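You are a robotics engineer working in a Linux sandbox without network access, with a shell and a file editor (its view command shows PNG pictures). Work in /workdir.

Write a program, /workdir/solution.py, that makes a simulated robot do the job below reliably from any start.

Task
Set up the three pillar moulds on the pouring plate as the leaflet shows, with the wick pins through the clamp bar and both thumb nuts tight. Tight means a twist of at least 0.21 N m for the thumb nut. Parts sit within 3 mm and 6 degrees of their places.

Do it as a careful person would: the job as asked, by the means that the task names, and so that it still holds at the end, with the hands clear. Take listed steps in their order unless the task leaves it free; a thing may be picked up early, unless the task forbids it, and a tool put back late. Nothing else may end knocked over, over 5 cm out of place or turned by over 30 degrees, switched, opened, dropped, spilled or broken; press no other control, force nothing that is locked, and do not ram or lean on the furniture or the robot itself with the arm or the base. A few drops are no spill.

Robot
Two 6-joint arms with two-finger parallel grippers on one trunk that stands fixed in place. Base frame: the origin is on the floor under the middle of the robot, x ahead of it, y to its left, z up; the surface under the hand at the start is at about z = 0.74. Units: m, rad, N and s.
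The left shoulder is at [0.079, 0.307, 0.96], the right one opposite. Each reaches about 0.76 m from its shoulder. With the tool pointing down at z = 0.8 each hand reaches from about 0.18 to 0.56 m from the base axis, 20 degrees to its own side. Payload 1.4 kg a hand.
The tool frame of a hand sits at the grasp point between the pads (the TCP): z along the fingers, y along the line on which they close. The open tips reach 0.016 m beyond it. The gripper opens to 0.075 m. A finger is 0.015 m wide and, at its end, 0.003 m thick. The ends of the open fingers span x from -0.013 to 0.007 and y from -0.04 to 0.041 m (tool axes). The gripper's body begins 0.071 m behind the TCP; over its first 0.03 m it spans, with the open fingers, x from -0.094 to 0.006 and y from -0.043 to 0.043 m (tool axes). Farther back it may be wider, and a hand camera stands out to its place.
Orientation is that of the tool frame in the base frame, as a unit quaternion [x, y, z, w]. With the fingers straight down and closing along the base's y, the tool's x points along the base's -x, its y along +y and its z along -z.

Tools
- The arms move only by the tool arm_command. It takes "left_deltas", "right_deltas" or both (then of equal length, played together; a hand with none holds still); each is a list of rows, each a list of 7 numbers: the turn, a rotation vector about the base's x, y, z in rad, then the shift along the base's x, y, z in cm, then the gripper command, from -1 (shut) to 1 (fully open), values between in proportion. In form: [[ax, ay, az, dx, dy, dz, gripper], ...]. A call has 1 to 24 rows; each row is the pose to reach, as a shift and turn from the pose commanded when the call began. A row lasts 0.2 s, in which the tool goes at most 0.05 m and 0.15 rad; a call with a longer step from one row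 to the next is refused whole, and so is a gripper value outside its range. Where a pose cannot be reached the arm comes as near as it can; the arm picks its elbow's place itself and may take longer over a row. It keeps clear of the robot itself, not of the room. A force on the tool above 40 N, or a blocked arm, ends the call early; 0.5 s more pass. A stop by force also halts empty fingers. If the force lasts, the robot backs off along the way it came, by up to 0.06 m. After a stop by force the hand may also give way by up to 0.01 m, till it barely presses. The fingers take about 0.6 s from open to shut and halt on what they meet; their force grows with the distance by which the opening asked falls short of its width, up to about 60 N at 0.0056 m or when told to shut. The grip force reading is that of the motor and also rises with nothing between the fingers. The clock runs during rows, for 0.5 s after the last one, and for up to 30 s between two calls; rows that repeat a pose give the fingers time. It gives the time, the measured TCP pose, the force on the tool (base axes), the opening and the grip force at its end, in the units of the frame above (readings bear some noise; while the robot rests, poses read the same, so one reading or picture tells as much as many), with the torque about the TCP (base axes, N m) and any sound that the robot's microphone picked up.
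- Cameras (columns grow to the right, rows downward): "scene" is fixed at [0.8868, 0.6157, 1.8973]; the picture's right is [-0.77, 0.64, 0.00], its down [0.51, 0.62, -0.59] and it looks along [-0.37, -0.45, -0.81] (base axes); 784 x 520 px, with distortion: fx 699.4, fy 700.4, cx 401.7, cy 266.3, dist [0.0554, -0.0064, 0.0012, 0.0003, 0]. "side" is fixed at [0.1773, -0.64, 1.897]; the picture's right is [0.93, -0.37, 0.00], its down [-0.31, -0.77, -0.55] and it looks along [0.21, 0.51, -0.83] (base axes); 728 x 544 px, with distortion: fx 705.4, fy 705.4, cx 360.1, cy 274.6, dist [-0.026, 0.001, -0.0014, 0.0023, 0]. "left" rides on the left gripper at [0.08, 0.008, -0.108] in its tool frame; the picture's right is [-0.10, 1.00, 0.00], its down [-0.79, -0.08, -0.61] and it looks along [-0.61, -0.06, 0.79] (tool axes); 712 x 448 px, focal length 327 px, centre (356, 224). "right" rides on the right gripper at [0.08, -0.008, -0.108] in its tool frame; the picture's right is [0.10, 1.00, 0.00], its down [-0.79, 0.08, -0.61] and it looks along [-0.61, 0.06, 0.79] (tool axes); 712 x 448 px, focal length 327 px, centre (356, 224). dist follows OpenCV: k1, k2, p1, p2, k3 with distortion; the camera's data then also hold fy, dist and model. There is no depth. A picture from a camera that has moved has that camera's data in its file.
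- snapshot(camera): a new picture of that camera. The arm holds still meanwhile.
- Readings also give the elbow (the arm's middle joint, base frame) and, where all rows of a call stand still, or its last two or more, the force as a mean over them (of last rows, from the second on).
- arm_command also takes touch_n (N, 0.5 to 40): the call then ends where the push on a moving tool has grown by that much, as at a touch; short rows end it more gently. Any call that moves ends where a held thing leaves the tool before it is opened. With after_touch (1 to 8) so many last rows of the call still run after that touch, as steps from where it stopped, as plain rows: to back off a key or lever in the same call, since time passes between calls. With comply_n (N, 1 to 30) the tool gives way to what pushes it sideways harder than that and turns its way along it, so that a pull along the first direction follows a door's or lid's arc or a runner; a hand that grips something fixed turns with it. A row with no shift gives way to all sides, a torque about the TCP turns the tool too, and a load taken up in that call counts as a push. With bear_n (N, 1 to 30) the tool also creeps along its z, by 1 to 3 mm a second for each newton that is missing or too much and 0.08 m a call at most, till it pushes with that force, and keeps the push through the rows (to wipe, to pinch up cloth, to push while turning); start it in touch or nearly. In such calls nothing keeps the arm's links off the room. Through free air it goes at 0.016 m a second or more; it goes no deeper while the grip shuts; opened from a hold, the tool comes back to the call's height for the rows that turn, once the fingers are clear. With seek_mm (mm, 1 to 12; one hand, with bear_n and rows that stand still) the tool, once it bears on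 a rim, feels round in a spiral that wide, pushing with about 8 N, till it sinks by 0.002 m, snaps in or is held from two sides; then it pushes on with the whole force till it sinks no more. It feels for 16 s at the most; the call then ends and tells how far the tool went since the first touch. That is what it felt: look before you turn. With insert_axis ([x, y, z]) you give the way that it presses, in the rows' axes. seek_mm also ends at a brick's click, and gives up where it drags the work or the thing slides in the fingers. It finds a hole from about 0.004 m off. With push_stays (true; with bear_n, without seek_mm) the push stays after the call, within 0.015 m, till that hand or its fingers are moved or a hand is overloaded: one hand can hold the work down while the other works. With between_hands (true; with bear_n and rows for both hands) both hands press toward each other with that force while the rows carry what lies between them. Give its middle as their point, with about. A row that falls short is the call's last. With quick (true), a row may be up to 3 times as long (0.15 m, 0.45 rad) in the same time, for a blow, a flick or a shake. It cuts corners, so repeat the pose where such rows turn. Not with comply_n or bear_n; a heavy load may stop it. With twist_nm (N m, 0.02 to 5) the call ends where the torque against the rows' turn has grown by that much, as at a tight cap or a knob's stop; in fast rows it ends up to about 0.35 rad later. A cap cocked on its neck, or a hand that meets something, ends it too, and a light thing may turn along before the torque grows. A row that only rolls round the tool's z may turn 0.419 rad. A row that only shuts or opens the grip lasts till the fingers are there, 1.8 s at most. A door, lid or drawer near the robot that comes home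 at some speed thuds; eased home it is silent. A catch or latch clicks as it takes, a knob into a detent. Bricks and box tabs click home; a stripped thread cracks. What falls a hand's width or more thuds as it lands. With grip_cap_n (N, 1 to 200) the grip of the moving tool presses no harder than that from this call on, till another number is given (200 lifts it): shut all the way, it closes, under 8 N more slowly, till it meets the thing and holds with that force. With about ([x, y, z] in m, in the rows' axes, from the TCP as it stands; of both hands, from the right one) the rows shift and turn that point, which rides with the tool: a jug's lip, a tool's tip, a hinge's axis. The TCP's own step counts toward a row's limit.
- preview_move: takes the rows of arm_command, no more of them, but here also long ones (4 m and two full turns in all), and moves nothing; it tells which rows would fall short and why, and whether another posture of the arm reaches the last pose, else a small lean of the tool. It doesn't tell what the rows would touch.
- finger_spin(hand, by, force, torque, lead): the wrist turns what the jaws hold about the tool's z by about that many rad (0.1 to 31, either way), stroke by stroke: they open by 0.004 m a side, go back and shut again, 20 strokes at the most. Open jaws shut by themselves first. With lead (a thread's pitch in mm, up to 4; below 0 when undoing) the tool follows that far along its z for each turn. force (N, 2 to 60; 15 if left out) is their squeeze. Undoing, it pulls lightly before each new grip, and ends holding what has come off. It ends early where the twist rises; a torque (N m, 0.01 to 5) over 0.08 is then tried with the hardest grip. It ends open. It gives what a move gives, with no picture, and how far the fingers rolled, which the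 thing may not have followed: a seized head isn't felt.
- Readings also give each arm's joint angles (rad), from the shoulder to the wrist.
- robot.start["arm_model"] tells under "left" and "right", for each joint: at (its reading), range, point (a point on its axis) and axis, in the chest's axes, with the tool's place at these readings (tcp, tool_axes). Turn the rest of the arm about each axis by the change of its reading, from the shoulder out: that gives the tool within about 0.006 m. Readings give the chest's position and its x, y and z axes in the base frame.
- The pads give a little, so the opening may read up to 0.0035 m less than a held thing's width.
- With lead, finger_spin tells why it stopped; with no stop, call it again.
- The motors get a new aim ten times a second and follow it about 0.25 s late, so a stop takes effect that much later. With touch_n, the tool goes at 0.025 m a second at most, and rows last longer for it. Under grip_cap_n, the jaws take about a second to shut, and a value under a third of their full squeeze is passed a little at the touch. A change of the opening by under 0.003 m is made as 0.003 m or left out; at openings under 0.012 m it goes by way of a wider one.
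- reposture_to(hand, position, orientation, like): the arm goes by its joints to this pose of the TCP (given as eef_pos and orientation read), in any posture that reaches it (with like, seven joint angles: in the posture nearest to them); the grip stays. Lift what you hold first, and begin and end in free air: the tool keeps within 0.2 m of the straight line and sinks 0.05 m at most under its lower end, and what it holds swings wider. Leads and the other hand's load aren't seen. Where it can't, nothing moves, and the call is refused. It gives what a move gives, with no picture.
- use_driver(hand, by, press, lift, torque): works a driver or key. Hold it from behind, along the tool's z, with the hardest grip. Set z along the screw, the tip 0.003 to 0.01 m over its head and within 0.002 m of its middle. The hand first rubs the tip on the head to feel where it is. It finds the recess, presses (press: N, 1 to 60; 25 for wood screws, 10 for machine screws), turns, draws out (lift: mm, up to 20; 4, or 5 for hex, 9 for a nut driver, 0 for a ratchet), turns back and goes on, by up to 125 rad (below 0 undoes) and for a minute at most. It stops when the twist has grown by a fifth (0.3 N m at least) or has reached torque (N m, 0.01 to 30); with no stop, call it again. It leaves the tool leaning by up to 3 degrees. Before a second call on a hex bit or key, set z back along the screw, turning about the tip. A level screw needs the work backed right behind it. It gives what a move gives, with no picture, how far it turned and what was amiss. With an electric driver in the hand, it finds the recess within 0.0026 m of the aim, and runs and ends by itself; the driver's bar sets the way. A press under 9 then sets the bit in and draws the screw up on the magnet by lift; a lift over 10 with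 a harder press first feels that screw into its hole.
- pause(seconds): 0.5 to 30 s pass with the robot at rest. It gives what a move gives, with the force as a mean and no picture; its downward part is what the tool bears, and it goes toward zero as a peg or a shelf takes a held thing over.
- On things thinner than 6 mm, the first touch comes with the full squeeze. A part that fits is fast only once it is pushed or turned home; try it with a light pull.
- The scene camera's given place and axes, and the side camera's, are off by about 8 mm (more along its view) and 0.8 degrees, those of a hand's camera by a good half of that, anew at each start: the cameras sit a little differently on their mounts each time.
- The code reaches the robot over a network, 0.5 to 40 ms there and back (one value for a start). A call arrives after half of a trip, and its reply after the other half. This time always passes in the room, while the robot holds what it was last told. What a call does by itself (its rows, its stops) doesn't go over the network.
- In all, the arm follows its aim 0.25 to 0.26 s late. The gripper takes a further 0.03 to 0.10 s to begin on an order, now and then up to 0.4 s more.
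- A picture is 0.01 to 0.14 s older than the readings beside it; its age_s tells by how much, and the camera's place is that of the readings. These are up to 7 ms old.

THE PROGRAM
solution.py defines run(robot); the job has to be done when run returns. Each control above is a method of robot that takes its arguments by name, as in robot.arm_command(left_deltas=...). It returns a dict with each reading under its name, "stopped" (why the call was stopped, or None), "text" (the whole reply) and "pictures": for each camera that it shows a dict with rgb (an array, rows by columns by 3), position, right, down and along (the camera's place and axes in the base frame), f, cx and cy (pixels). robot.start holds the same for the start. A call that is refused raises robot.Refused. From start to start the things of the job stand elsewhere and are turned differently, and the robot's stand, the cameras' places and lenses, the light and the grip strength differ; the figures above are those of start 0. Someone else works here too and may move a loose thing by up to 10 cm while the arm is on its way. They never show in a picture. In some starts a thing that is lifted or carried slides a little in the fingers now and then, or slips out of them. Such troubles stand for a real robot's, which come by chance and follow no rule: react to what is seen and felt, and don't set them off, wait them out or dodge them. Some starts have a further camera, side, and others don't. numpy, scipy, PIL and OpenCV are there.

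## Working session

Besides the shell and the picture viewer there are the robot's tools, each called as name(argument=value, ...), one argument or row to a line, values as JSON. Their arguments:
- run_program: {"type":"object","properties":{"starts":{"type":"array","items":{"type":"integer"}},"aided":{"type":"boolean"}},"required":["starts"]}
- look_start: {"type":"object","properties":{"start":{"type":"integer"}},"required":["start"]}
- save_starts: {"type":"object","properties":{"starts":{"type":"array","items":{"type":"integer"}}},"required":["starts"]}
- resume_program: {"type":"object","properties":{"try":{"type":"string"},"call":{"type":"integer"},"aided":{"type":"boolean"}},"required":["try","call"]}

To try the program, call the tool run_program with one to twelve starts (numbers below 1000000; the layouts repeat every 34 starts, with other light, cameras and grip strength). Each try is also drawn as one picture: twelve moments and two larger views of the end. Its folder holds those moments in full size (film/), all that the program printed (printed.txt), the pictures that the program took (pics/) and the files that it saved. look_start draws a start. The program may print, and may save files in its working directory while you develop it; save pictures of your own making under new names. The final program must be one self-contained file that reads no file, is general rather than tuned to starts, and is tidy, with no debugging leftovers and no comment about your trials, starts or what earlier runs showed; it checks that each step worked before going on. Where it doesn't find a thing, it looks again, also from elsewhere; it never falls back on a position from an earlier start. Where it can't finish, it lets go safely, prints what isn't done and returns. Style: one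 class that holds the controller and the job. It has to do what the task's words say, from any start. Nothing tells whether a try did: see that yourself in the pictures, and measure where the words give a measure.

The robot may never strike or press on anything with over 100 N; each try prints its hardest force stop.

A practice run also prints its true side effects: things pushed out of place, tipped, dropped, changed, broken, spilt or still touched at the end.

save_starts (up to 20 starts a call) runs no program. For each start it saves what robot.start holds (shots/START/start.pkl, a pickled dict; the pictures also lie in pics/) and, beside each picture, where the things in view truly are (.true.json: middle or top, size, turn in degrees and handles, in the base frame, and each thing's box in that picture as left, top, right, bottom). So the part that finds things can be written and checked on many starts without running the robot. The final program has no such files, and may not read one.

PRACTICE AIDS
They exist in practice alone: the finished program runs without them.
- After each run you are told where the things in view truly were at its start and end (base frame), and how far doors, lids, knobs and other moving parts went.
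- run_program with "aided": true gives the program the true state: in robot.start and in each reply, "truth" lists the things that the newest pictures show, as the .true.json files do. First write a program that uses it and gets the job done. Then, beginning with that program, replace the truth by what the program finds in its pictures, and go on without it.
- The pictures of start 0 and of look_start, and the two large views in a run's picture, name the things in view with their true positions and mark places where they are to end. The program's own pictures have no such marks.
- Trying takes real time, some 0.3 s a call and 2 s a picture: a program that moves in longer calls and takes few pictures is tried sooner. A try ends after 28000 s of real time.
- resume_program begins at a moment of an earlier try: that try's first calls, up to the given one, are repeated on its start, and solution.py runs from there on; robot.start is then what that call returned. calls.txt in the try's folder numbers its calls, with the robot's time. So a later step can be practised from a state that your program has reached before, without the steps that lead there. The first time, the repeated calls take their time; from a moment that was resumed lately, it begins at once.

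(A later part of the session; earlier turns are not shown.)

```bash
cd /workdir; cat src/c_vision.py
```

```text
    # ---- Seeing ----

    def view(self, arm, picture):
        """Prepares a hand camera's picture. The small error of the arm's model is partly new in each."""
        keep = .7 * np.exp(-np.linalg.norm(gap(arm.seen_at, arm.reading) * [1, 1, 1, 200, 200, 200]) / 50)
        block = arm.tool.block
        arm.tool.T = twist(keep * gap(np.eye(4), arm.tool.T))
        self.P[block] *= keep
        self.P[:, block] *= keep
        self.P[block, block] += (1 - keep ** 2) * spread(.5, .5, .12, .12)
        arm.seen_at = arm.reading
        image = cv2.GaussianBlur(picture['rgb'].astype(np.float32), (0, 0), .5)
        return Record(arm=arm, image=image, f=picture['f'], centre=np.array([picture['cx'], picture['cy']]) - .5,
                      hand=gripper(round(arm.opening) + (arm.load is not None)), grain=None)

    @staticmethod
    def pixels(view, points):
        return view.f * points[..., :2] / np.maximum(points[..., 2:], 1) + view.centre

    @staticmethod
    def inside(view, uv, margin=3):
        return ((uv > margin) & (uv < np.array(view.image.shape[1::-1]) - 1 - margin)).all(-1)

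    def blockers(self, view, thing=None):
        """What may hide a thing: shapes with their poses in the camera's frame."""
        back = inv(self.where(view.arm.camera))
        other = self.other(view.arm)
        return [(t.shape, back @ self.where(t)) for t in self.things if t is not thing] + [
            (view.hand, inv(view.arm.camera.T)), (gripper(round(other.opening)), back @ self.where(other.tool))]

    def outline(self, view, shape, blockers, T):
        """The visible edge samples of a shape at pose T in the camera's frame, and which share of it they are."""
        eye, edges = inv(T)[:3, 3], [shape.edges]
        for radius, z0, z1, x in shape.rods:
            out = eye[:2] - [x, 0]
            if np.linalg.norm(out) > 1.05 * radius:
                for angle in np.arctan2(out[1], out[0]) + np.array([-1, 1]) * np.arccos(radius / np.linalg.norm(out)):
                    foot = [x + radius * np.cos(angle), radius * np.sin(angle)]
                    edges.append(line([*foot, z0], [*foot, z1], 3.))
        edges = np.vstack(edges)
        if shape is not view.hand:
            edges = edges[~hidden(shape, edges[:, :3], eye)]
        points = put(T, edges[:, :3])
        shown = (points[:, 2] > 20) & self.inside(view, self.pixels(view, points))
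        rays = points / np.linalg.norm(points, axis=1)[:, None]
        for other, U in blockers:
            middle = put(U, other.middle)[0]
            near = shown & (np.linalg.norm(np.cross(rays, middle), axis=1) < other.radius + 3)
            if near.any():
                shown[near] = ~hidden(other, put(inv(U), points[near]), inv(U)[:3, 3])
        edges, points = edges[shown], points[shown]
        along = 10 * (self.pixels(view, points + .1 * edges[:, 3:6] @ T[:3, :3].T) - self.pixels(view, points))
        scale = np.linalg.norm(along, axis=1) + 1e-9
        return Record(points=edges[:, :3], normals=along[:, ::-1] * [-1, 1] / scale[:, None],
                      weights=np.minimum(scale * edges[:, 6] / 3, 1), share=shown.mean() if len(shown) else 0)

    def slopes(self, view, edge, T):
        """How each sample moves across its edge in the picture as the shape moves in its own axes."""
        points = put(T, edge.points)
        across = view.f / points[:, 2:] * np.c_[edge.normals, -(edge.normals * points[:, :2]).sum(1) / points[:, 2]]
        across = across @ T[:3, :3]
        return self.pixels(view, points), np.c_[across, np.cross(edge.points, across)]

    @staticmethod
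    def ridges(view, uv, normals, reach):
        """Colour steps along each sample's normal: their distances and how clear they are."""
        offsets = np.arange(-reach - 1, reach + 1.1, .5)
        grid = uv[:, None] + offsets[:, None] * normals[:, None]
        lines = [cv2.remap(view.image, (grid + k * normals[:, None, ::-1] * [1, -1]).astype(np.float32), None,
                           cv2.INTER_CUBIC, borderMode=cv2.BORDER_REPLICATE) for k in (-1, 0, 1)]
        profile = sum(lines) / 3
        slope = np.linalg.norm(profile[:, 2:] - profile[:, :-2], axis=2)
        a, b, c = slope[:, :-2], slope[:, 1:-1], slope[:, 2:]
        askew = np.linalg.norm(lines[2] - lines[0], axis=2)[:, 2:-2] / 2
        clear = np.where((b > a) & (b >= c) & (b > 3), b ** 2 / (b ** 2 + 7 ** 2 + 6 * askew ** 2), 0)
        best = np.argsort(-clear, 1)[:, :5]
        places = offsets[2:-2] + .25 * (a - c) / np.minimum(a - 2 * b + c, -1e-6)
        return np.take_along_axis(places, best, 1), np.take_along_axis(clear, best, 1)

    def fit(self, view, trace, T, S, x):
        """Draws an outline onto the picture's edges, from T moved by x on, with S as the prior covariance of x."""
        result = Record(score=0., x=x, size=0., share=0.)
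        for widths in ((2.5, 2.5, 2, 1.6, 1.3), (1.2, 1, .8, .7, .7, .7)):
            U = T @ twist(x)
            edge = trace(U)
            if edge.weights.sum() < 6:
                return result
            start = self.pixels(view, put(U, edge.points))
            places, clear = self.ridges(view, start, edge.normals, int(3 * widths[0]))
            for width in widths:
                uv, J = self.slopes(view, edge, T @ twist(x))
                off = places - ((uv - start) * edge.normals).sum(1)[:, None]
                match = clear * np.exp(-.5 * (off / width) ** 2)
                total = match.sum(1)
                weights = edge.weights * total / (total + .3)
                H = J.T @ (J * weights[:, None]) / (1.3 * width) ** 2
                pull = J.T @ (edge.weights * (match * off).sum(1) / (total + .3)) / (1.3 * width) ** 2 + H @ x
                x = S @ np.linalg.solve(np.eye(6) + H @ S, pull)
        return Record(score=weights.sum() / edge.weights.sum(), x=x, H=H, pull=pull, size=edge.weights.sum(), share=edge.share)

    def rate(self, view, edge, poses):
        """How well the grain of the picture runs along an outline at each of many poses."""
        if view.grain is None:
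            gx, gy = (cv2.Sobel(view.image, cv2.CV_32F, dx, 1 - dx) / 8 for dx in (1, 0))
            xx, xy, yy = (gx * gx).sum(2), (gx * gy).sum(2), (gy * gy).sum(2)
            view.grain = cv2.GaussianBlur(np.dstack([xx - yy, 2 * xy]) / (xx + yy + 8 ** 2)[..., None], (0, 0), 1.8)
        some = slice(None, None, 1 + len(edge.points) // 90)
        nx, ny = edge.normals[some].T
        grain = cv2.remap(view.grain, self.pixels(view, put(poses, edge.points[some])).astype(np.float32), None, cv2.INTER_LINEAR)
        return (grain[..., 0] * (nx * nx - ny * ny) + grain[..., 1] * 2 * nx * ny) @ edge.weights[some] / edge.weights[some].sum()

    def doubt(self, view, edge, T, S):
        """By how many pixels an outline may be off."""
        J = self.slopes(view, edge, T)[1]
        return np.sqrt(np.einsum('ij,jk,ik->i', J, S, J).mean()) if edge.weights.sum() > 6 else 0

    def hunt(self, view, trace, T, S):
        """The best fit of an outline whose pose is T give or take S; trace gives the outline for a pose."""
        edge = trace(T)
        starts, doubt = [np.zeros(6)], self.doubt(view, edge, T, S)
        if doubt > 2.2:
            J = self.slopes(view, edge, T)[1]
            values, vectors = np.linalg.eigh(S)
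            root = vectors * np.sqrt(np.maximum(values, 0))
            X = 1.3 * self.dice.standard_normal((int(min(300 * doubt, 8000)), 6)) @ root.T
            for jitter in (.3, .15, .07):
                elite = X[np.argsort(-self.rate(view, edge, T @ twist(X)))[:40]]
                X = np.vstack([elite, np.repeat(elite, 25, 0) + jitter * self.dice.standard_normal((1000, 6)) @ root.T])
            for x in X[np.argsort(-self.rate(view, edge, T @ twist(X)))[:300]]:
                if len(starts) < 4 and all(np.std(J @ (x - s)) > 2 for s in starts):
                    starts.append(x)
        return max((self.fit(view, trace, T, S, x) for x in starts), key=lambda f: f.score)

    def expect(self, view, node):
        """A node's pose in the camera's frame, how that changes with the state, and its covariance."""
        (W, J), (C, JC) = self.locate(node), self.locate(view.arm.camera)
        G = J - adjoint(inv(W) @ C) @ JC
        return inv(C) @ W, G, G @ self.P @ G.T

    def accept(self, G, found, bias):
        """Feeds a fit to the filter, allowing for a bias, in mm, that all its edges share."""
        soften = inv(np.eye(6) + found.H @ spread(bias, bias, bias / 2, bias / 2))
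        self.correct(G, soften @ found.H, soften @ found.pull)

    def see_fingers(self, view):
        """Measures from the open fingers how the camera sits on its mount."""
        camera = view.arm.camera
        T = inv(camera.T)
        G = np.zeros((6, len(self.P)))
        G[:, camera.block] = -adjoint(camera.T)
        found = self.hunt(view, partial(self.outline, view, view.hand, []), T, G @ self.P @ G.T)
        if found.score > .55:
            self.accept(G, found, .5)
        return found.score > .55

    def measure(self, view, thing, slack):
        """Fits one thing to the picture. Returns the score, or None where too little of it shows.

        slack: how far the thing may have been shifted without the filter's knowledge.
        """
        T, G, S = self.expect(view, thing)
        trace = partial(self.outline, view, thing.shape, self.blockers(view, thing))
        share = trace(T).share
        if share < (.25 if thing.shape.radius < 100 else .05):
            return None
        slack = slack * (share > .2)
        found = self.hunt(view, trace, T, S + slack)
        if found.size < 15:
            return None
        score = found.score / view.arm.clarity + FAINT * (thing is self.plate)
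        if score > GOOD:
            view.arm.clarity += .04 * (found.score - view.arm.clarity)
            blur = inv(found.H + 1e-6 * np.eye(6)) + spread(.3, .3, .2, .2)
            if found.x @ np.linalg.solve(S + blur, found.x) > 14:
                self.P[thing.block, thing.block] += 4 * slack
            self.accept(G, found, np.linalg.norm(T[:3, 3]) / 1500)
        return score

    def align(self, view, things):
        """Where the camera's own pose is in doubt, fits all standing things as one."""
        T, G, S = self.expect(view, things[0])
        members = [(t.shape, self.blockers(view, t), inv(self.where(things[0])) @ self.where(t)) for t in things]

        def trace(U):
            edges = [self.outline(view, shape, [(s, U @ inv(T) @ B) for s, B in blockers[:-2]] + blockers[-2:], U @ link)
                     for shape, blockers, link in members]
            return Record(points=np.vstack([put(link, e.points) for e, (_, _, link) in zip(edges, members)]), share=1.,
                          normals=np.vstack([e.normals for e in edges]), weights=np.concatenate([e.weights for e in edges]))

        if self.doubt(view, trace(T), T, S) > 3:
            found = self.hunt(view, trace, T, S)
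            if found.score < .64 * view.arm.clarity or found.size < 60:
                return False
            self.accept(G, found, .7)
        return True

    def slack(self, thing):
        """How far a thing may have shifted since the last picture: on the board, or between the fingers."""
        if thing.placed:
            return np.zeros((6, 6))
        if thing.parent is None or thing.parent is self.plate:
            return self.resting(1, 1)
        A = adjoint(inv(thing.T) @ pose(PAD))
        return A @ np.diag(np.square([1, .2, 1, .2 * DEG, 1.5 * DEG, .3 * DEG])) @ A.T

    def study(self, view):
        """Measures every thing near the camera, the most prominent first. Returns whether the picture fits as a whole."""
        eye, load = self.where(view.arm.camera)[:3, 3], view.arm.load
        if load is not None and load.shape.soft:
            load.shape = squeezed(self.kit[load.name], (view.arm.opening + .6) / load.shape.width)
        for thing in self.things:
            thing.score, thing.distance = None, np.linalg.norm(self.where(thing)[:3, 3] - eye)
        near = sorted((t for t in self.things if t.distance < 330 + 2 * t.shape.radius), key=lambda t: t.distance / t.shape.radius)
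        standing = [t for t in near if t.parent is None or t.parent is self.plate]
        if standing and not self.align(view, standing):
            return False
        for thing in near:
            thing.score = self.measure(view, thing, self.slack(thing))
        scores = [t.score for t in standing if t.score is not None]
        if len(scores) > 1 and np.percentile(scores, 70) < GOOD * .9:
            return False
        for thing in near:
            if thing.score is None or thing.score > GOOD or thing.placed or thing is self.plate:
                continue
            if thing.parent is not None:
                thing.score = self.measure(view, thing, 12 * self.slack(thing) + spread(0, 2, 2, 0))
            elif thing.score < GOOD / 2 and thing.name not in self.strayed:
                self.forget(thing)
        return True

    def tinted(self, view, name, T):
        """Whether the picture has a part's colour where the part would be."""
        uv = self.pixels(view, put(T, self.kit[name].tone))
        uv = uv[self.inside(view, uv)].astype(int)
        if not len(uv):
            return False
        hue, saturation, _ = cv2.cvtColor(np.median(view.image[uv[:, 1], uv[:, 0]], 0)[None, None] / 255, cv2.COLOR_RGB2HSV)[0, 0]
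        if name not in HUES:
            return saturation < .45
        return saturation > .3 and abs((hue - HUES[name] + 180) % 360 - 180) < 22

    def picture(self, arm):
        return self.robot.snapshot(camera=arm.hand)['pictures'][arm.hand]

    def look(self, arm):
        """Takes and studies a picture; where it fits badly, another one, with less trust in the hand's and the plate's pose."""
        for again in (True, False):
            view = self.view(arm, self.picture(arm))
            if not arm.mounted and arm.opening > OPEN - 2:
                arm.mounted = self.see_fingers(view)
            view.aligned = self.study(view)
            if view.aligned or not again:
                return view
            self.P[arm.tool.block, arm.tool.block] += spread(6, 6, 1.5, 1.5)
            if self.plate is not None and self.plate.parent is None:
                self.P[self.plate.block, self.plate.block] += spread(4, 0, 0, 2)
            self.play(arm, [arm.aim])

    # ---- Finding ----

    def scan(self, view, name, spots, yaws):
        """Fits of a kind of part that stands upright within 30 mm of one of the spots."""
        shape, blockers = self.kit[name], self.blockers(view)
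        camera, J = self.locate(view.arm.camera)
        back, grid, leads = inv(camera), np.mgrid[-30:31:3, -30:31:3, :1].reshape(3, -1).T, []
        for spot in spots:
            for yaw in yaws:
                W = pose(spot, yaw=yaw)
                edge = self.outline(view, shape, blockers[-2:], back @ W)
                if edge.share < .3 or edge.weights.sum() < 12:
                    break
                poses = np.tile(W, (len(grid), 1, 1))
                poses[:, :3, 3] += grid
                rates = np.where(self.vacant(poses[:, :3, 3]), self.rate(view, edge, back @ poses), -1)
                leads.append((rates.max(), poses[rates.argmax()]))
        finds, tried = [], []
        for _, W in sorted(leads, key=lambda lead: -lead[0])[:40]:
            near = sum(np.linalg.norm(W[:3, 3] - other) < 15 for other in tried)
            if len(tried) < 8 and near < 2 and self.tinted(view, name, back @ W):
                tried.append(W[:3, 3])
                G = adjoint(inv(back @ W)) @ J
                S = self.resting(2.5, np.ptp(yaws[:2]) / DEG / 2) + G @ self.P @ G.T * np.outer(*2 * [[0, 0, 1, 1, 1, 0]])
                fit = self.hunt(view, partial(self.outline, view, shape, blockers), back @ W, S)
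                if fit.score > min(.51, .82 * view.arm.clarity) and fit.share > .5 and fit.size > 12:
                    finds.append(Record(name=name, fit=fit, seen=back @ W @ twist(fit.x)))
        return finds

    def vacant(self, points, margin=8, skip=None):
        """Whether points lie clear of the known things' footprints."""
        free = np.ones(len(points), bool)
        for thing in self.things:
            if thing.parent is None and thing is not skip:
                faces = carried(self.where(thing), max((body for body, _ in thing.shape.bodies), key=lambda b: b[:-2, 3].sum() / len(b)))
                free &= (points @ faces[:-2, :3].T - faces[:-2, 3]).max(1) > margin
        return free

    def missing(self):
        return [name for name, count in NEEDED.items() if sum(t.name == name for t in self.things) < count]

    def adopt(self, view, finds):
        """Takes the best of the fits as the things that are missing."""
        for find in sorted(finds, key=lambda f: -f.fit.score):
            W = self.where(view.arm.camera) @ find.seen
            if find.name in self.missing() and self.vacant(W[None, :3, 3])[0]:
                T, G, _ = self.expect(view, self.add_thing(find.name, upright(W)))
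                find.fit.pull = find.fit.H @ gap(np.eye(4), inv(T) @ find.seen)
                self.accept(G, find.fit, .4)

    def peer(self, point, turns=(-.5, 0, .5), hands=HANDS):
        """Looks at a point of the board from above all things, with the hand that gets there best."""
        options = []
        for arm in (self.arms[hand] for hand in hands):
            out = np.arctan2(*(point - arm.points[0])[1::-1])
            for tilt in np.arange(0, 51, 10) * DEG:
                poses = np.array([pose(point, pointing(tilt, out + turn)) @ pose([10, 0, -200 / np.cos(tilt)]) for turn in turns])
                options += [(cost + 2 * tilt, arm, T) for cost, T in zip(self.strain(arm, poses), poses) if cost < np.inf]
        for _, arm, T in sorted(options, key=lambda option: option[0])[:4]:
            arm.grip = OPEN if arm.load is None else arm.grip
            if self.reach(arm, T):
                return self.look(arm)
        return None

    def find_plate(self, askew=12):
        """Searches for the plate, which lies across the robot's way give or take so many degrees."""
        yaws = np.add.outer([-90, 90], np.arange(-askew, askew + 1, 3)).ravel() * DEG
        for x, y in ((460, 170), (460, 30), (460, 310), (580, 170), (380, 170), (580, 30), (580, 310)):
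            view = self.peer(np.array([x, y, BOARD]), hands=HANDS[:1])
            if view:
                spots = np.mgrid[-60:121:60, -120:121:60, :1].reshape(3, -1).T + [x, y, BOARD]
                self.adopt(view, self.scan(view, 'plate', spots, yaws))
            for thing in self.things:
                if thing.name == 'plate':
                    return thing
        raise RuntimeError('the pouring plate is not to be seen')

    def find_plate_again(self):
        if self.peer(self.where(self.plate)[:3, 3]) and (self.plate.score or 0) < SURE + FAINT:
            rack = [t for t in self.things if t is self.plate or t.parent is self.plate]
            self.things = [t for t in self.things if not any(t is part for part in rack)]
            try:
                self.plate = self.find_plate(30)
            finally:
                self.things += [t for t in rack if t.parent is not None or t is self.plate]
            for thing in rack:
                thing.parent = thing.parent and self.plate
        self.plate.astray = False

    def in_sight(self, view, points):
        """Which points of the base frame a picture shows, well inside its frame and not too far off."""
        camera = self.where(view.arm.camera)
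        seen = put(inv(camera), points)
        shown = (seen[:, 2] > 20) & self.inside(view, self.pixels(view, seen), 22) & (np.linalg.norm(seen, axis=1) < 400)
        for shape, U in self.blockers(view):
            shown &= ~hidden(shape, put(inv(U), seen), inv(U)[:3, 3])
        return shown

    def find(self, near):
        """Searches the board for the loose parts that are missing, from the point near outward."""
        tiles = put(self.site, np.mgrid[-360:361:60, -210:91:60, :1].reshape(3, -1).T) * [1, 1, 0] + [0, 0, BOARD]
        for turns in ((-.5, 0, .5), (-1.3, -1, 1, 1.3)):
            unseen, point = self.vacant(tiles, -20), np.r_[near[:2], BOARD]
            while self.missing() and unseen.any():
                view = self.peer(point, turns)
                if view and view.aligned:
                    shown = self.in_sight(view, tiles + [0, 0, 5])
                    self.adopt(view, [find for name in self.missing() for find in self.scan(view, name, tiles[shown], self.headings(name))])
                    unseen &= ~shown
                unseen &= np.linalg.norm(tiles - point, axis=1) > 45
                costs = np.linalg.norm(tiles - point, axis=1) + .5 * np.linalg.norm(tiles - near, axis=1)
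                first = tiles[np.where(unseen, costs, np.inf).argmin()]
                point = tiles[unseen & (np.linalg.norm(tiles - first, axis=1) < 130)].mean(0) if unseen.any() else point
                unseen &= (tiles != first).any(1) | (np.linalg.norm(first - point) < 45)
        return not self.missing()

    def headings(self, name):
        sides = self.kit[name].sides
        count = 45 if name == 'clamp bar' else 24 // sides if sides else 1
        return heading(self.site) + np.arange(count) * 2 * np.pi / max(sides, 1) / count
```

```bash
cd /workdir; cat src/d_motion.py src/e_plan.py
```

```text
    # ---- Moving ----

    def command(self, arm, aims, **options):
        """One call with commanded poses as its rows. Returns whether the arm got through them all."""
        steps = gap(arm.aim, aims)
        rows = np.c_[steps[:, 3:], steps[:, :3] / 10, np.full(len(steps), 2 * arm.grip / OPEN - 1)]
        self.reply = self.robot.arm_command(**{arm.hand + '_deltas': rows.tolist()}, **options)
        for each in self.arms.values():
            self.read(each)
        stop = self.reply['stopped'] or ''
        short = any('reach' in key for key in self.reply)
        arm.aim = arm.reading if stop else aims[-1]
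        arm.adrift |= short or bool(stop)
        for each in self.arms.values():
            if each.load is not None and (each.opening < .6 * each.held or each is arm and 'left the tool' in stop and not self.holds(arm)):
                thing, each.load = each.load, None
                self.forget(thing)
                raise RuntimeError(f'the {thing.name} slipped out of the fingers')
        require(not stop or 'torque grew' in stop, f'the {arm.hand} arm was stopped')
        return not stop and not short

    def holds(self, arm):
        self.study(self.view(arm, self.picture(arm)))
        return seen(arm.load)

    def play(self, arm, aims, **options):
        """Plays commanded poses, in as many rows and calls as they take."""
        rows, last = [], arm.aim
        for aim in aims:
            step = gap(last, aim)
            count = 1 + int(max(np.linalg.norm(step[:3]) / 48, np.linalg.norm(step[3:]) / .145) / (3 if 'quick' in options else 1))
            rows += [moved(last, step * (i + 1) / count) for i in range(count)]
            last = aim
        return all(self.command(arm, chunk, **options) for chunk in np.array_split(np.array(rows), (len(rows) + 23) // 24))

    def drive(self, arm, path, free=True, wrench=np.zeros(6), **options):
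        """Leads the joints along a path, with each command ahead of its joint by the joint's friction.

        free: nothing is touched on the way, so that what is missing at the end tells of the arm's lag.
        wrench: the force and torque (N, N mm) that the tool is to exert at the end.
        """
        commands, sense, last = [], np.zeros(6), arm.q
        extra = wrench @ self.forward(arm, path[-1])[1] / 1000 / STIFFNESS
        for i, q in enumerate(path):
            sense = np.where(np.abs(q - last) > 7e-4, np.sign(q - last), sense)
            commands.append(q + arm.sag + sense * arm.friction + extra * min(1, (i + 1) / min(len(path), 4)))
            last = q
        aims = self.forward(arm, np.clip(commands + commands[-1:] * (len(path) > 2), *arm.limits))[0]
        done = self.play(arm, aims, **options)
        if done and free:
            arm.sag = np.clip(arm.sag + .35 * (last - arm.q), -.06, .06)
            arm.friction = np.clip(arm.friction + .06 * sense * (last - arm.q), FRICTION / 3, FRICTION * 2)
        return done

    def glide(self, arm, T, pace=15, **options):
        """Moves the tool straight to the true pose T, by so many mm a row."""
        now = self.where(arm.tool)
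        step = gap(now, T)
        count = 1 + int(max(np.linalg.norm(step[:3]) / pace, np.linalg.norm(step[3:]) / .08))
        path, leeway = self.joints_for(arm, np.array([moved(now, step * (i + 1) / count) for i in range(count)]), arm.q)
        return leeway[-1].min() > .01 and self.drive(arm, path, **options)

    def settle(self, arm, T, points, across, up=2.):
        """Brings the tool to T, so that the given points of the tool frame are off by less than across and up."""
        for attempt in range(14):
            off = put(self.where(arm.tool), points) - put(T, points)
            if max(np.linalg.norm(off[:, :2], axis=1).max() / across, np.abs(off[:, 2]).max() / up) < 1 + attempt / 8:
                return True
            if not self.glide(arm, T):
                break
        return False

    def press(self, arm, T, point, force, rock=0.):
        """Leans on a point of the tool frame straight down with a force, and rocks it round the vertical, as the tool is held at T."""
        pivot, push = pose(put(T, point[None])[0]), np.array([0, 0, -force])
        yaws = rock * np.array([0, 0, 0, 0] + ([1, 1, 1, 0, -1, -1, -1, 0] * 2 if rock else []))
        path = self.joints_for(arm, np.array([pivot @ pose(yaw=yaw) @ inv(pivot) @ T for yaw in yaws]), arm.q)[0]
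        return self.drive(arm, path, free=False, wrench=np.r_[push, np.cross(T[:3, :3] @ point, push)])

    def jaws(self, arm, opening, **options):
        arm.grip = min(opening, OPEN)
        self.play(arm, [arm.aim] * 2, **options)

    def surroundings(self, skip):
        """All that a hand has to keep clear of, as convex bodies and as points."""
        things = [(t.shape, self.where(t)) for t in self.things if t is not skip]
        bodies = [carried(W, body) for shape, W in things for body, _ in shape.bodies] + [np.array([[0, 0, 1, BOARD]]), TRUNK]
        if self.site is not None:
            bodies.append(carried(self.site, LEAFLET))
        return Record(bodies=bodies, cloud=np.vstack([put(W, shape.cloud) for shape, W in things] + [np.zeros((1, 3))]))

    @staticmethod
    def room(poses, opening, load, around):
        """How far a hand and its load stay from the surroundings at each tool pose."""
        hand = gripper(round(opening))
        bodies, cloud = [faces + [0, 0, 0, 3 * (i > 3)] for i, faces in enumerate(hand.faces)], hand.cloud
        if load is not None:
            bodies += [carried(load.T, body) for body, _ in load.shape.bodies]
            cloud = np.vstack([cloud, put(load.T, load.shape.cloud)])
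        return np.array([min(apart(bodies, put(inv(T), around.cloud)), apart(around.bodies, put(T, cloud))) for T in poses])

    def route(self, arm, goal):
        """The lowest arch of joint angles that leads clear of all things to the goal."""
        around, best = self.surroundings(arm.load), (-np.inf, None)
        around.bodies += [carried(self.where(self.other(arm).tool), faces + [0, 0, 0, 20]) for faces in gripper(OPEN).faces]
        up = [np.r_[q[0], -.1, 1.4, 1.3, q[4:]] - q for q in (arm.q, goal)]
        s = np.linspace(0, 1, 41)[:, None]
        for first, second in sorted(np.ndindex(6, 6), key=lambda pair: sum(pair) + max(pair)):
            knots = arm.q, arm.q + .28 * first * up[0], goal + .28 * second * up[1], goal
            curve = sum(w * s ** i * (1 - s) ** (3 - i) * knot for i, (w, knot) in enumerate(zip((1, 3, 3, 1), knots)))
            poses = self.true_pose(arm, curve)
            steps = gap(poses[:-1], poses[1:])
            length = np.r_[0, np.cumsum(np.linalg.norm(steps * [1, 1, 1, 300, 300, 300], axis=1) + 1e-6)]
            room = self.room(poses, max(arm.grip, arm.opening), arm.load, around)
            need = np.minimum(20, np.minimum(room[0] + .15 * length, room[-1] + .15 * (length[-1] - length)) - 2)
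            spare = (room - need).min() if room.min() > min(3, room[0] - .5, room[-1] - .5) else -np.inf
            if spare > best[0]:
                t = np.linspace(0, 1, 4 + int(length[-1] / 26))[1:]
                best = spare, np.transpose([np.interp(length[-1] * t * t * (3 - 2 * t), length, joint) for joint in curve.T])
            if spare > 0:
                break
        return best[1]

    def anchor(self, arm):
        """Commands an arm to where it is, since a stop or a row that fell short leaves its commanded pose unknown."""
        aim = arm.reading
        self.reply = self.robot.reposture_to(hand=arm.hand, position=(aim[:3, 3] / 1000).tolist(), like=self.reply[arm.hand + '_joint angles'],
                                             orientation=Rotation.from_matrix(aim[:3, :3]).as_quat().tolist())
        self.read(arm)
        arm.aim, arm.adrift, arm.sag = aim, False, np.zeros(6)

    def travel(self, arm, goal):
        """Takes an arm through free air to joint angles."""
        if arm.adrift:
            self.anchor(arm)
        path = self.route(arm, goal)
        return path is not None and self.drive(arm, path)

    def reach(self, arm, T):
        """Takes the tool through free air to the true pose T, with the other arm out of the way."""
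        self.park(self.other(arm))
        goal, leeway = self.joints_for(arm, T)
        return leeway.min() > .01 and self.travel(arm, goal)

    def park(self, arm):
        goal = np.array([-.7, -.1, 1.7, 1.35, 1.57, 0])
        return np.abs(arm.q - goal).max() < .1 or self.travel(arm, goal)

    # ---- Planning ----

    def strain(self, arm, poses):
        """How awkward tool poses are for an arm; infinite where it can't take them."""
        q, leeway = self.joints_for(arm, poses)
        cost = np.exp(-leeway / .15).sum(-1) + .08 * q[..., 5] ** 2 + .4 * (q[..., 4] - np.pi / 2) ** 2
        hand = put(self.forward(arm, q)[0], gripper(OPEN).cloud)
        clear = (hand @ TRUNK[:, :3].T - TRUNK[:, 3]).max(-1).min(-1)
        return np.where((leeway.min(-1) > .06) & (clear > 6), cost + np.exp(-np.abs(clear) / 10), np.inf)

    def stance(self, arm, thing, W, link, rise, opening):
        """The best way for a hand to stand at a part's pose W: its cost, and the turn of the part that goes with it.

        link: the tool's pose in the part's frame. The hand also has to get rise above that, and to back away.
        """
        turns = alike(thing.shape)
        at = W @ turns @ link
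        poses = np.array([at, shifted(at, [0, 0, rise]), at @ pose([0, 0, -BACK / 2]), at @ pose([0, 0, -BACK])])
        costs, best = self.strain(arm, poses.reshape(-1, 4, 4)).reshape(4, -1).max(0), (np.inf, None)
        around = self.surroundings(thing)
        for k in np.argsort(costs):
            if costs[k] >= best[0]:
                break
            room = self.room(poses[:, k], opening, None, around).min()
            if room > .3:
                best = min(best, (costs[k] + .1 * max(0, 8 - room), turns[k]), key=lambda b: b[0])
        return best

    def plan(self, thing, source, goal, rise):
        """The hand and the grip with which a part can both be taken at one pose and be set down at another."""
        shape, best = thing.shape, Record(cost=np.inf)
        for tilt in np.arange(0, 61, 10) * DEG:
            for hold in shape.holds:
                link, price = hold @ grip(shape, tilt), 2 * tilt + abs(hold[0, 3]) / 50
                for arm in self.arms.values() if price < best.cost else ():
                    cost = price + self.stance(arm, thing, goal, link, rise, shape.width + 6)[0]
                    if cost < best.cost:
                        more, turn = self.stance(arm, thing, source, link, 20, min(shape.width + 18, OPEN))
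                        if cost + more < best.cost:
                            best = Record(cost=cost + more, arm=arm, link=link, turn=turn)
        return best

    def spots(self, thing, near):
        """Poses on the board where a part would have room, the nearest to a point first."""
        places = put(self.site, np.mgrid[-330:331:30, -180:61:30, :1].reshape(3, -1).T) * [1, 1, 0] + [0, 0, BOARD]
        for place in places[np.argsort(np.linalg.norm(places - near, axis=1))]:
            W = pose(place, yaw=heading(self.site))
            cloud = put(W, thing.shape.cloud)
            if self.vacant(cloud, 30, thing).all() and np.abs(put(inv(self.site), cloud)[:, 0]).max() < 360:
                yield W

    def swing(self, point):
        """The hand, its grip and the clockwise run of headings with which a nut at a point is best turned."""
        best = Record(value=-np.inf)
        for arm in self.arms.values():
            yaws = np.arctan2(*(point - arm.points[0])[1::-1]) - np.arange(-20, 21) * STEP
            for tilt in np.arange(0, 61, 10) * DEG:
                link = grip(self.kit['thumb nut'], tilt)
                poses = np.array([pose(point, yaw=yaw) @ link for yaw in yaws])
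                costs = np.maximum(self.strain(arm, poses), self.strain(arm, poses @ pose([0, 0, -30])))
                for count in (4, 8, 12, 16, 20):
                    worst = np.lib.stride_tricks.sliding_window_view(costs, count + 1).max(1)
                    value = 1.5 * np.log(count) - worst.min() - 2 * tilt
                    if value > best.value:
                        best = Record(value=value, arm=arm, link=link, yaws=yaws[worst.argmin():][:count + 1])
        return best
```

```bash
cd /workdir; cat src/f_job.py
```

```text
    # ---- Handling ----

    def sight(self, arm, thing):
        """Takes a picture that has to show a thing."""
        self.look(arm)
        if not seen(thing) and not thing.placed:
            self.forget(thing)
        require(seen(thing), f'the {thing.name} is not where it was')

    def approach(self, thing, plan):
        """Brings an open hand to its hold on a part, with two looks on the way."""
        arm, shape = plan.arm, thing.shape

        def target(back):
            return self.where(thing) @ plan.turn @ plan.link @ pose([0, 0, -back])

        require(plan.cost < np.inf, f'the {thing.name} is out of reach')
        arm.grip = min(shape.width + 30, OPEN)
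        require(self.reach(arm, target(BACK)), f'the way to the {thing.name} is blocked')
        self.sight(arm, thing)
        require(not self.lost, 'something has been moved')
        arm.grip = min(shape.width + (8 if shape.soft else 18), OPEN)
        self.glide(arm, target(16))
        self.sight(arm, thing)
        require(self.settle(arm, target(0), PAD[None], .7), f'the hand does not get round the {thing.name}')

    def grasp(self, thing, plan):
        arm, shape = plan.arm, thing.shape
        self.approach(thing, plan)
        self.jaws(arm, 0, grip_cap_n=10 if shape.soft else 200 if shape.radius > 100 else 40)
        if not (.6 * shape.width if shape.soft else max(shape.width - 4.5, .5)) < arm.opening < shape.width + 2.5:
            self.jaws(arm, shape.width + 18)
            raise RuntimeError(f'the grip on the {thing.name} failed')
        ideal = inv(plan.link)
        off = gap(ideal, inv(self.where(arm.tool)) @ self.where(thing) @ plan.turn) * [1, 0, 1, 0, 1, 0]
        self.reset(thing, moved(ideal, off), arm.tool, 0)
        self.P[thing.block, thing.block] = self.slack(thing) / 2
        arm.load, arm.held = thing, arm.opening

    def lift(self, arm):
        """Raises the held part clear of the board or of all that stands on the plate, and lets go where it is stuck."""
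        thing, rise = arm.load, 20
        W = self.where(thing)
        if not self.vacant(W[None, :3, 3], 0)[0]:
            way = SEATS[thing.name.split()[-1]]
            rise = np.clip(BOARD + way.height + way.over - W[2, 3], 5, 120)
        for height in sorted({min(rise, 20), rise}):
            goal = pose(W[:3, 3] + [0, 0, height], yaw=heading(W))
            if self.glide(arm, goal @ inv(thing.T), pace=8, free=False) and gap(self.where(thing), goal)[2] > 13:
                self.release(arm, inv(self.where(self.plate)) @ self.where(thing), self.plate, spread(2, 3, 2, 2))
                raise RuntimeError(f'the {thing.name} is stuck')

    def release(self, arm, T, parent, covariance):
        """Lets go of the held part, which then lies at T in the parent's frame, backs away and looks at it."""
        self.drive(arm, [arm.q], free=False)
        thing, arm.load = arm.load, None
        thing.shape = self.kit[thing.name]
        self.reset(thing, T, parent, covariance)
        self.jaws(arm, thing.shape.width + 6)
        self.back_off(arm)
        self.sight(arm, thing)

    def back_off(self, arm):
        return any(self.glide(arm, self.where(arm.tool) @ pose([0, 0, -back]), pace=12) for back in (BACK, 50, 30, 15))

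    def put_down(self, arm, W):
        """Sets the held part on the board at the pose W."""
        thing = arm.load
        turn = self.stance(arm, thing, W, inv(thing.T), 20, thing.shape.width + 6)[1]
        require(turn is not None and self.reach(arm, shifted(W @ turn @ inv(thing.T), [0, 0, 20])),
                f'the {thing.name} cannot be put down')
        self.look(arm)
        T = W @ turn @ inv(thing.T)
        self.glide(arm, T, pace=4, free=False)
        self.press(arm, T, thing.T[:3, 3], 4)
        self.release(arm, upright(self.where(thing)), None, self.resting(2, 2))

    def shift(self, thing, spots):
        """Moves a part to the first of the poses on the board that a hand can take it to."""
        for W in spots:
            plan = self.plan(thing, self.where(thing), W, 20)
            if plan.cost < np.inf:
                self.grasp(thing, plan)
                self.lift(plan.arm)
                return self.put_down(plan.arm, W)
        raise RuntimeError(f'the {thing.name} is out of reach')

    def lay_aside(self, arm):
        thing = arm.load
        self.put_down(arm, next((W for W in self.spots(thing, self.where(thing)[:3, 3])
                                 if self.stance(arm, thing, W, inv(thing.T), 20, thing.shape.width + 6)[1] is not None), self.site))

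    def fetch(self, name, seat, over):
        """Picks up a part with a hand that also gets to its seat, by way of the other hand if need be."""
        goal = self.where(self.plate) @ seat
        loose = sorted((t for t in self.things if t.name == name and not t.placed),
                       key=lambda t: np.linalg.norm(gap(goal, self.where(t))[:3]))
        require(loose, f'no {name} is to be seen')
        for thing in loose:
            plan = self.plan(thing, self.where(thing), goal, over)
            if plan.cost < np.inf:
                break
        else:
            self.shift(thing, (W for W in self.spots(thing, goal[:3, 3]) if self.plan(thing, W, goal, over).cost < np.inf))
            plan = self.plan(thing, self.where(thing), goal, over)
        self.grasp(thing, plan)
        self.lift(plan.arm)
        return plan.arm

    def short_of(self, thing, seat):
        """The shift and turn by which a part is off its seat on the plate."""
        return gap(self.where(self.plate) @ seat, self.where(thing))

    def insert(self, arm, seat, way):
        """Sets the held part into its seat, a pose in the plate's frame, and lets go of it."""
        thing = arm.load
        turn = self.stance(arm, thing, self.where(self.plate) @ seat, inv(thing.T), way.over, thing.shape.width + 6)[1]
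        if turn is None:
            self.lay_aside(arm)
            raise RuntimeError(f'the {thing.name} has to be taken anew')
        seat = seat @ turn

        def target(height):
            """The tool's pose with the part at a height over its seat; after each miss a little to another side."""
            side = min(thing.tries, 1) * np.array([np.cos(2.4 * thing.tries), np.sin(2.4 * thing.tries)])
            return self.where(self.plate) @ seat @ pose([*side, height]) @ inv(thing.T)

        def sight_rack():
            aligned = self.look(arm).aligned
            rack = [t for t in self.things if (t.placed or t is self.plate) and t.score is not None]
            self.plate.astray = not aligned or bool(rack) and not any(map(seen, rack))
            require(not self.plate.astray, 'the plate is not where it was')

        def goes_home():
            for catch in way.catches:
                self.glide(arm, target(max(catch - 11, -1)), pace=3, free=False)
                self.P[self.plate.block, self.plate.block] += spread(.3, 0, 0, .1)
                if catch > 12 and self.short_of(thing, seat)[2] > catch - 5.5:
                    return False
            if catch > 12:
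                self.glide(arm, target(-1), pace=3, free=False)
            if way.force:
                self.press(arm, target(-1), thing.T[:3, 3], way.force, way.rock * (2.5 if thing.shape.sides else 8) * DEG)
            self.look(arm)
            return self.short_of(thing, seat)[2] < way.short

        entry = way.catches[0]
        require(self.reach(arm, shifted(target(way.over), self.site[:3, 1] * way.aside)), 'the way to the plate is blocked')
        sight_rack()
        if way.over > entry + 30:
            self.glide(arm, target(entry + 14))
            sight_rack()
        for _ in range(4):
            self.glide(arm, target(entry + 5), pace=5)
            sight_rack()
            self.settle(arm, target(entry + 2.5), put(thing.T, thing.shape.feet), .6)
            if goes_home():
                break
            thing.tries += 1
            self.lift(arm)
        else:
            raise RuntimeError(f'the {thing.name} does not go home')
        above = pose([0, 0, max(self.short_of(thing, seat)[2] - 1.5, 0)])
        self.release(arm, seat @ above, self.plate, spread(.7, 1.2, 1.5, 1.5))
        off = self.short_of(thing, seat)
        require(np.linalg.norm(off[:2]) < 2.5 and off[2] < way.short and np.linalg.norm(off[3:5]) < way.lean * DEG,
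                f'the {thing.name} does not sit in its place')
        return thing

    # ---- The nuts ----

    def twist_felt(self, arm, nut):
        """The torque with which the hand at rest turns a nut clockwise."""
        lever = (self.where(arm.tool) - self.where(nut))[:3, 3] / 1000
        return self.reply[arm.hand + '_wrist_torque'][2] + np.cross(lever, self.reply[arm.hand + '_ft_force'])[2]

    def around(self, nut, swing, yaws):
        """The tool's poses on a nut at some headings."""
        return np.array([pose(self.where(nut)[:3, 3] - [0, 0, .5], yaw=yaw) @ swing.link for yaw in yaws])

    def stroke(self, nut, swing, torque):
        """Turns the gripped nut through one swing, once it is snug in small steps. Returns whether it took the torque."""
        arm, yaw, step = swing.arm, swing.yaws[0], FINE
        for _ in range(60):
            turn = min(step if nut.snug else np.pi, yaw - swing.yaws[-1])
            if turn < DEG:
                break
            yaws = np.linspace(yaw, yaw - turn, 2 + int(turn / STEP - .01))[1:]
            through = self.drive(arm, self.joints_for(arm, self.around(nut, swing, yaws), arm.q)[0], free=False,
                                 **({'twist_nm': SNUG} if turn > FINE else {}))
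            require(arm.opening > nut.shape.width - 4, 'the thumb nut slipped out of the grip')
            felt, low = self.twist_felt(arm, nut), nut.T[2, 3] < CLAMPED + 2
            yaw = yaws[-1] if through else yaw + gap(self.around(nut, swing, [yaw])[0], self.where(arm.tool))[5]
            nut.snug |= low and (felt > SNUG or not through)
            if low and felt > torque:
                return True
            step = FINE if felt > .12 or not through else min(2 * step, 4 * STEP)
        return False

    def screw(self, nut, torque, height=-np.inf):
        """Turns a nut down, stroke by stroke, till it takes the torque or is at the height."""
        swing = self.swing(self.where(nut)[:3, 3])
        require(swing.value > -np.inf, 'a thumb nut is out of reach')
        arm = swing.arm
        arm.grip = nut.shape.width + 12
        require(self.reach(arm, self.around(nut, swing, swing.yaws)[0] @ pose([0, 0, -30])), 'the way to a thumb nut is blocked')
        for _ in range(45):
            self.P[nut.block, nut.block] += spread(0, .6, 0, 0)
            self.sight(arm, nut)
            if nut.T[2, 3] < height:
                break
            require(self.settle(arm, self.around(nut, swing, swing.yaws)[0], PAD[None], 1.2), 'the hand does not get round a thumb nut')
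            self.jaws(arm, 0, grip_cap_n=200 if nut.snug else 40)
            try:
                done = self.stroke(nut, swing, torque)
            finally:
                self.jaws(arm, nut.shape.width + 11)
            if done:
                break
            self.drive(arm, self.joints_for(arm, self.around(nut, swing, swing.yaws[-3::-2]), arm.q)[0], quick=True)
        else:
            raise RuntimeError('a thumb nut does not come tight')
        self.back_off(arm)
        self.sight(arm, nut)

    # ---- The job ----

    def survey(self):
        for arm in self.arms.values():
            arm.mounted = arm.mounted or self.see_fingers(self.view(arm, self.robot.start['pictures'][arm.hand]))
        self.plate = self.plate or self.find_plate()
        self.site = self.where(self.plate)
        self.find(put(self.site, np.array([[0, -110, 0.]]))[0])

    def pull(self, arm, link, W):
        """Pulls the hooked plate to the pose W, harder each time, with a force square to the fingers so that they stay down."""
        toward = -W[:3, 1]
        goal = shifted(W @ link, 8 * toward)
        try:
            for force in np.arange(6, 20, 1.5):
                self.glide(arm, goal, pace=4, free=False, wrench=np.r_[force * goal[:3, 0], 0, 0, 0])
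                if gap(self.where(arm.tool), goal)[:3] @ toward < 5:
                    break
        finally:
            self.reset(self.plate, shifted(W, gap(goal, self.where(arm.tool))[:3] * [1, 1, 0]), None, self.resting(10, 5))
            self.plate.astray = True
        self.drive(arm, [arm.q], free=False)

    def draw_plate(self):
        """Draws the plate nearer by its rear edge, where it stands too far off for setting the bar on."""
        bar, way = self.named('clamp bar')[0], SEATS['bar']

        def cost(pull):
            W = self.where(self.plate) @ pose([0, 5 - pull, 0])
            return self.plan(bar, W @ pose([0, -115, 0]), W @ pose([0, 0, way.height]), way.over).cost + pull / 40

        if cost(0) < np.inf:
            return
        W = self.where(self.plate) @ pose([0, -min(range(12, 73, 4), key=cost), 0])
        for thing in self.things:
            if thing is not self.plate and apart([carried(W, self.plate.shape.bodies[0][0])], put(self.where(thing), thing.shape.cloud)) < 15:
                self.shift(thing, [W @ pose([0, -115, 0])] if thing is bar else self.spots(thing, self.site[:3, 3] - 150 * self.site[:3, 1]))
        plan = self.plan(self.plate, self.where(self.plate), W, 0)
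        self.approach(self.plate, plan)
        self.pull(plan.arm, plan.link, W)
        self.withdraw()
        self.catch_up()
        require(cost(5) < np.inf, 'the plate stands too far off')

    def named(self, name):
        things = [t for t in self.things if t.name == name]
        require(things, f'no {name} is to be seen')
        return things

    def mount(self, name, x):
        """Puts a part in its place, at x along the plate."""
        way = SEATS[name.split()[-1]]
        under = [t for t in self.things if t.placed and t.shape.soft and abs(t.T[0, 3] - x) < 5]
        seat = under[0].T @ pose([0, 0, 12]) if way.height == 24 else pose([x, 0, way.height])
        arm = next((arm for arm in self.arms.values() if arm.load is not None), None) or self.fetch(name, seat, way.over)
        thing = self.insert(arm, seat, way)
        height = thing.T[2, 3] if name == 'thumb nut' else seat[2, 3]
        self.reset(thing, pose([*seat[:2, 3], height], yaw=heading(thing.T)), self.plate, spread(.2, .05, .05, .5))
        thing.placed = True

    def tighten(self, x, *limits):
        self.screw(min(self.named('thumb nut'), key=lambda t: abs(t.T[0, 3] - x)), *limits)

    def steps(self):
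        """The job in the leaflet's order: what each step achieves, and the step."""
        steps = [('parts found', self.survey), ('plate within reach', self.draw_plate)]
        for part in ('{} seal', 'wick pin', '{} tube'):
            steps += [(f'{part.format(form)} at the {form} pocket', partial(self.mount, part.format(form), x))
                      for form, (_, _, x) in POCKETS.items()]
        steps.append(('clamp bar on', partial(self.mount, 'clamp bar', 0)))
        for part in ('collar', 'thumb nut'):
            steps += [(f'{part} on the {side} stud', partial(self.mount, part, x)) for side, x in zip(HANDS, STUDS)]
        left, right = STUDS
        return steps + [('left nut run down', partial(self.tighten, left, SNUG, CLAMPED + 1.1)),
                        ('right nut run down', partial(self.tighten, right, SNUG)),
                        ('left nut tight', partial(self.tighten, left, TIGHT)),
                        ('right nut tight', partial(self.tighten, right, TIGHT)),
                        ('left nut checked', partial(self.tighten, left, TIGHT))]

    def withdraw(self):
        """Takes the hands straight away from whatever they are near."""
        for arm in self.arms.values():
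            if self.room([self.where(arm.tool)], arm.opening, arm.load, self.surroundings(arm.load))[0] < 15:
                self.back_off(arm) if arm.load is None else self.lift(arm)

    def catch_up(self):
        """Finds again what has left its place."""
        if self.plate is not None and self.plate.astray:
            self.find_plate_again()
        if self.lost:
            near, self.lost = self.lost[-1], []
            self.find(near)

    def attempt(self, step):
        """Does a step, and after a mishap does it again from a fresh look. Returns the last mishap if it stays undone."""
        trouble = None
        for _ in range(6):
            try:
                if trouble:
                    self.withdraw()
                self.catch_up()
                return step()
            except (RuntimeError, self.robot.Refused) as error:
                trouble = error
        return trouble

    def let_go(self):
        self.withdraw()
        for arm in self.arms.values():
            if arm.load is not None:
                self.lay_aside(arm)
            require(self.park(arm), 'an arm cannot get clear')

    def run(self):
        steps = self.steps()
        for i, (_, step) in enumerate(steps):
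            trouble = self.attempt(step)
            if trouble:
                print(f'Stopped, as {trouble}. Not done:', '; '.join(name for name, _ in steps[i:]))
                break
        trouble = self.attempt(self.let_go)
        if trouble:
            print(f'The hands are not clear, as {trouble}.')


def run(robot):
    MouldRack(robot).run()
```

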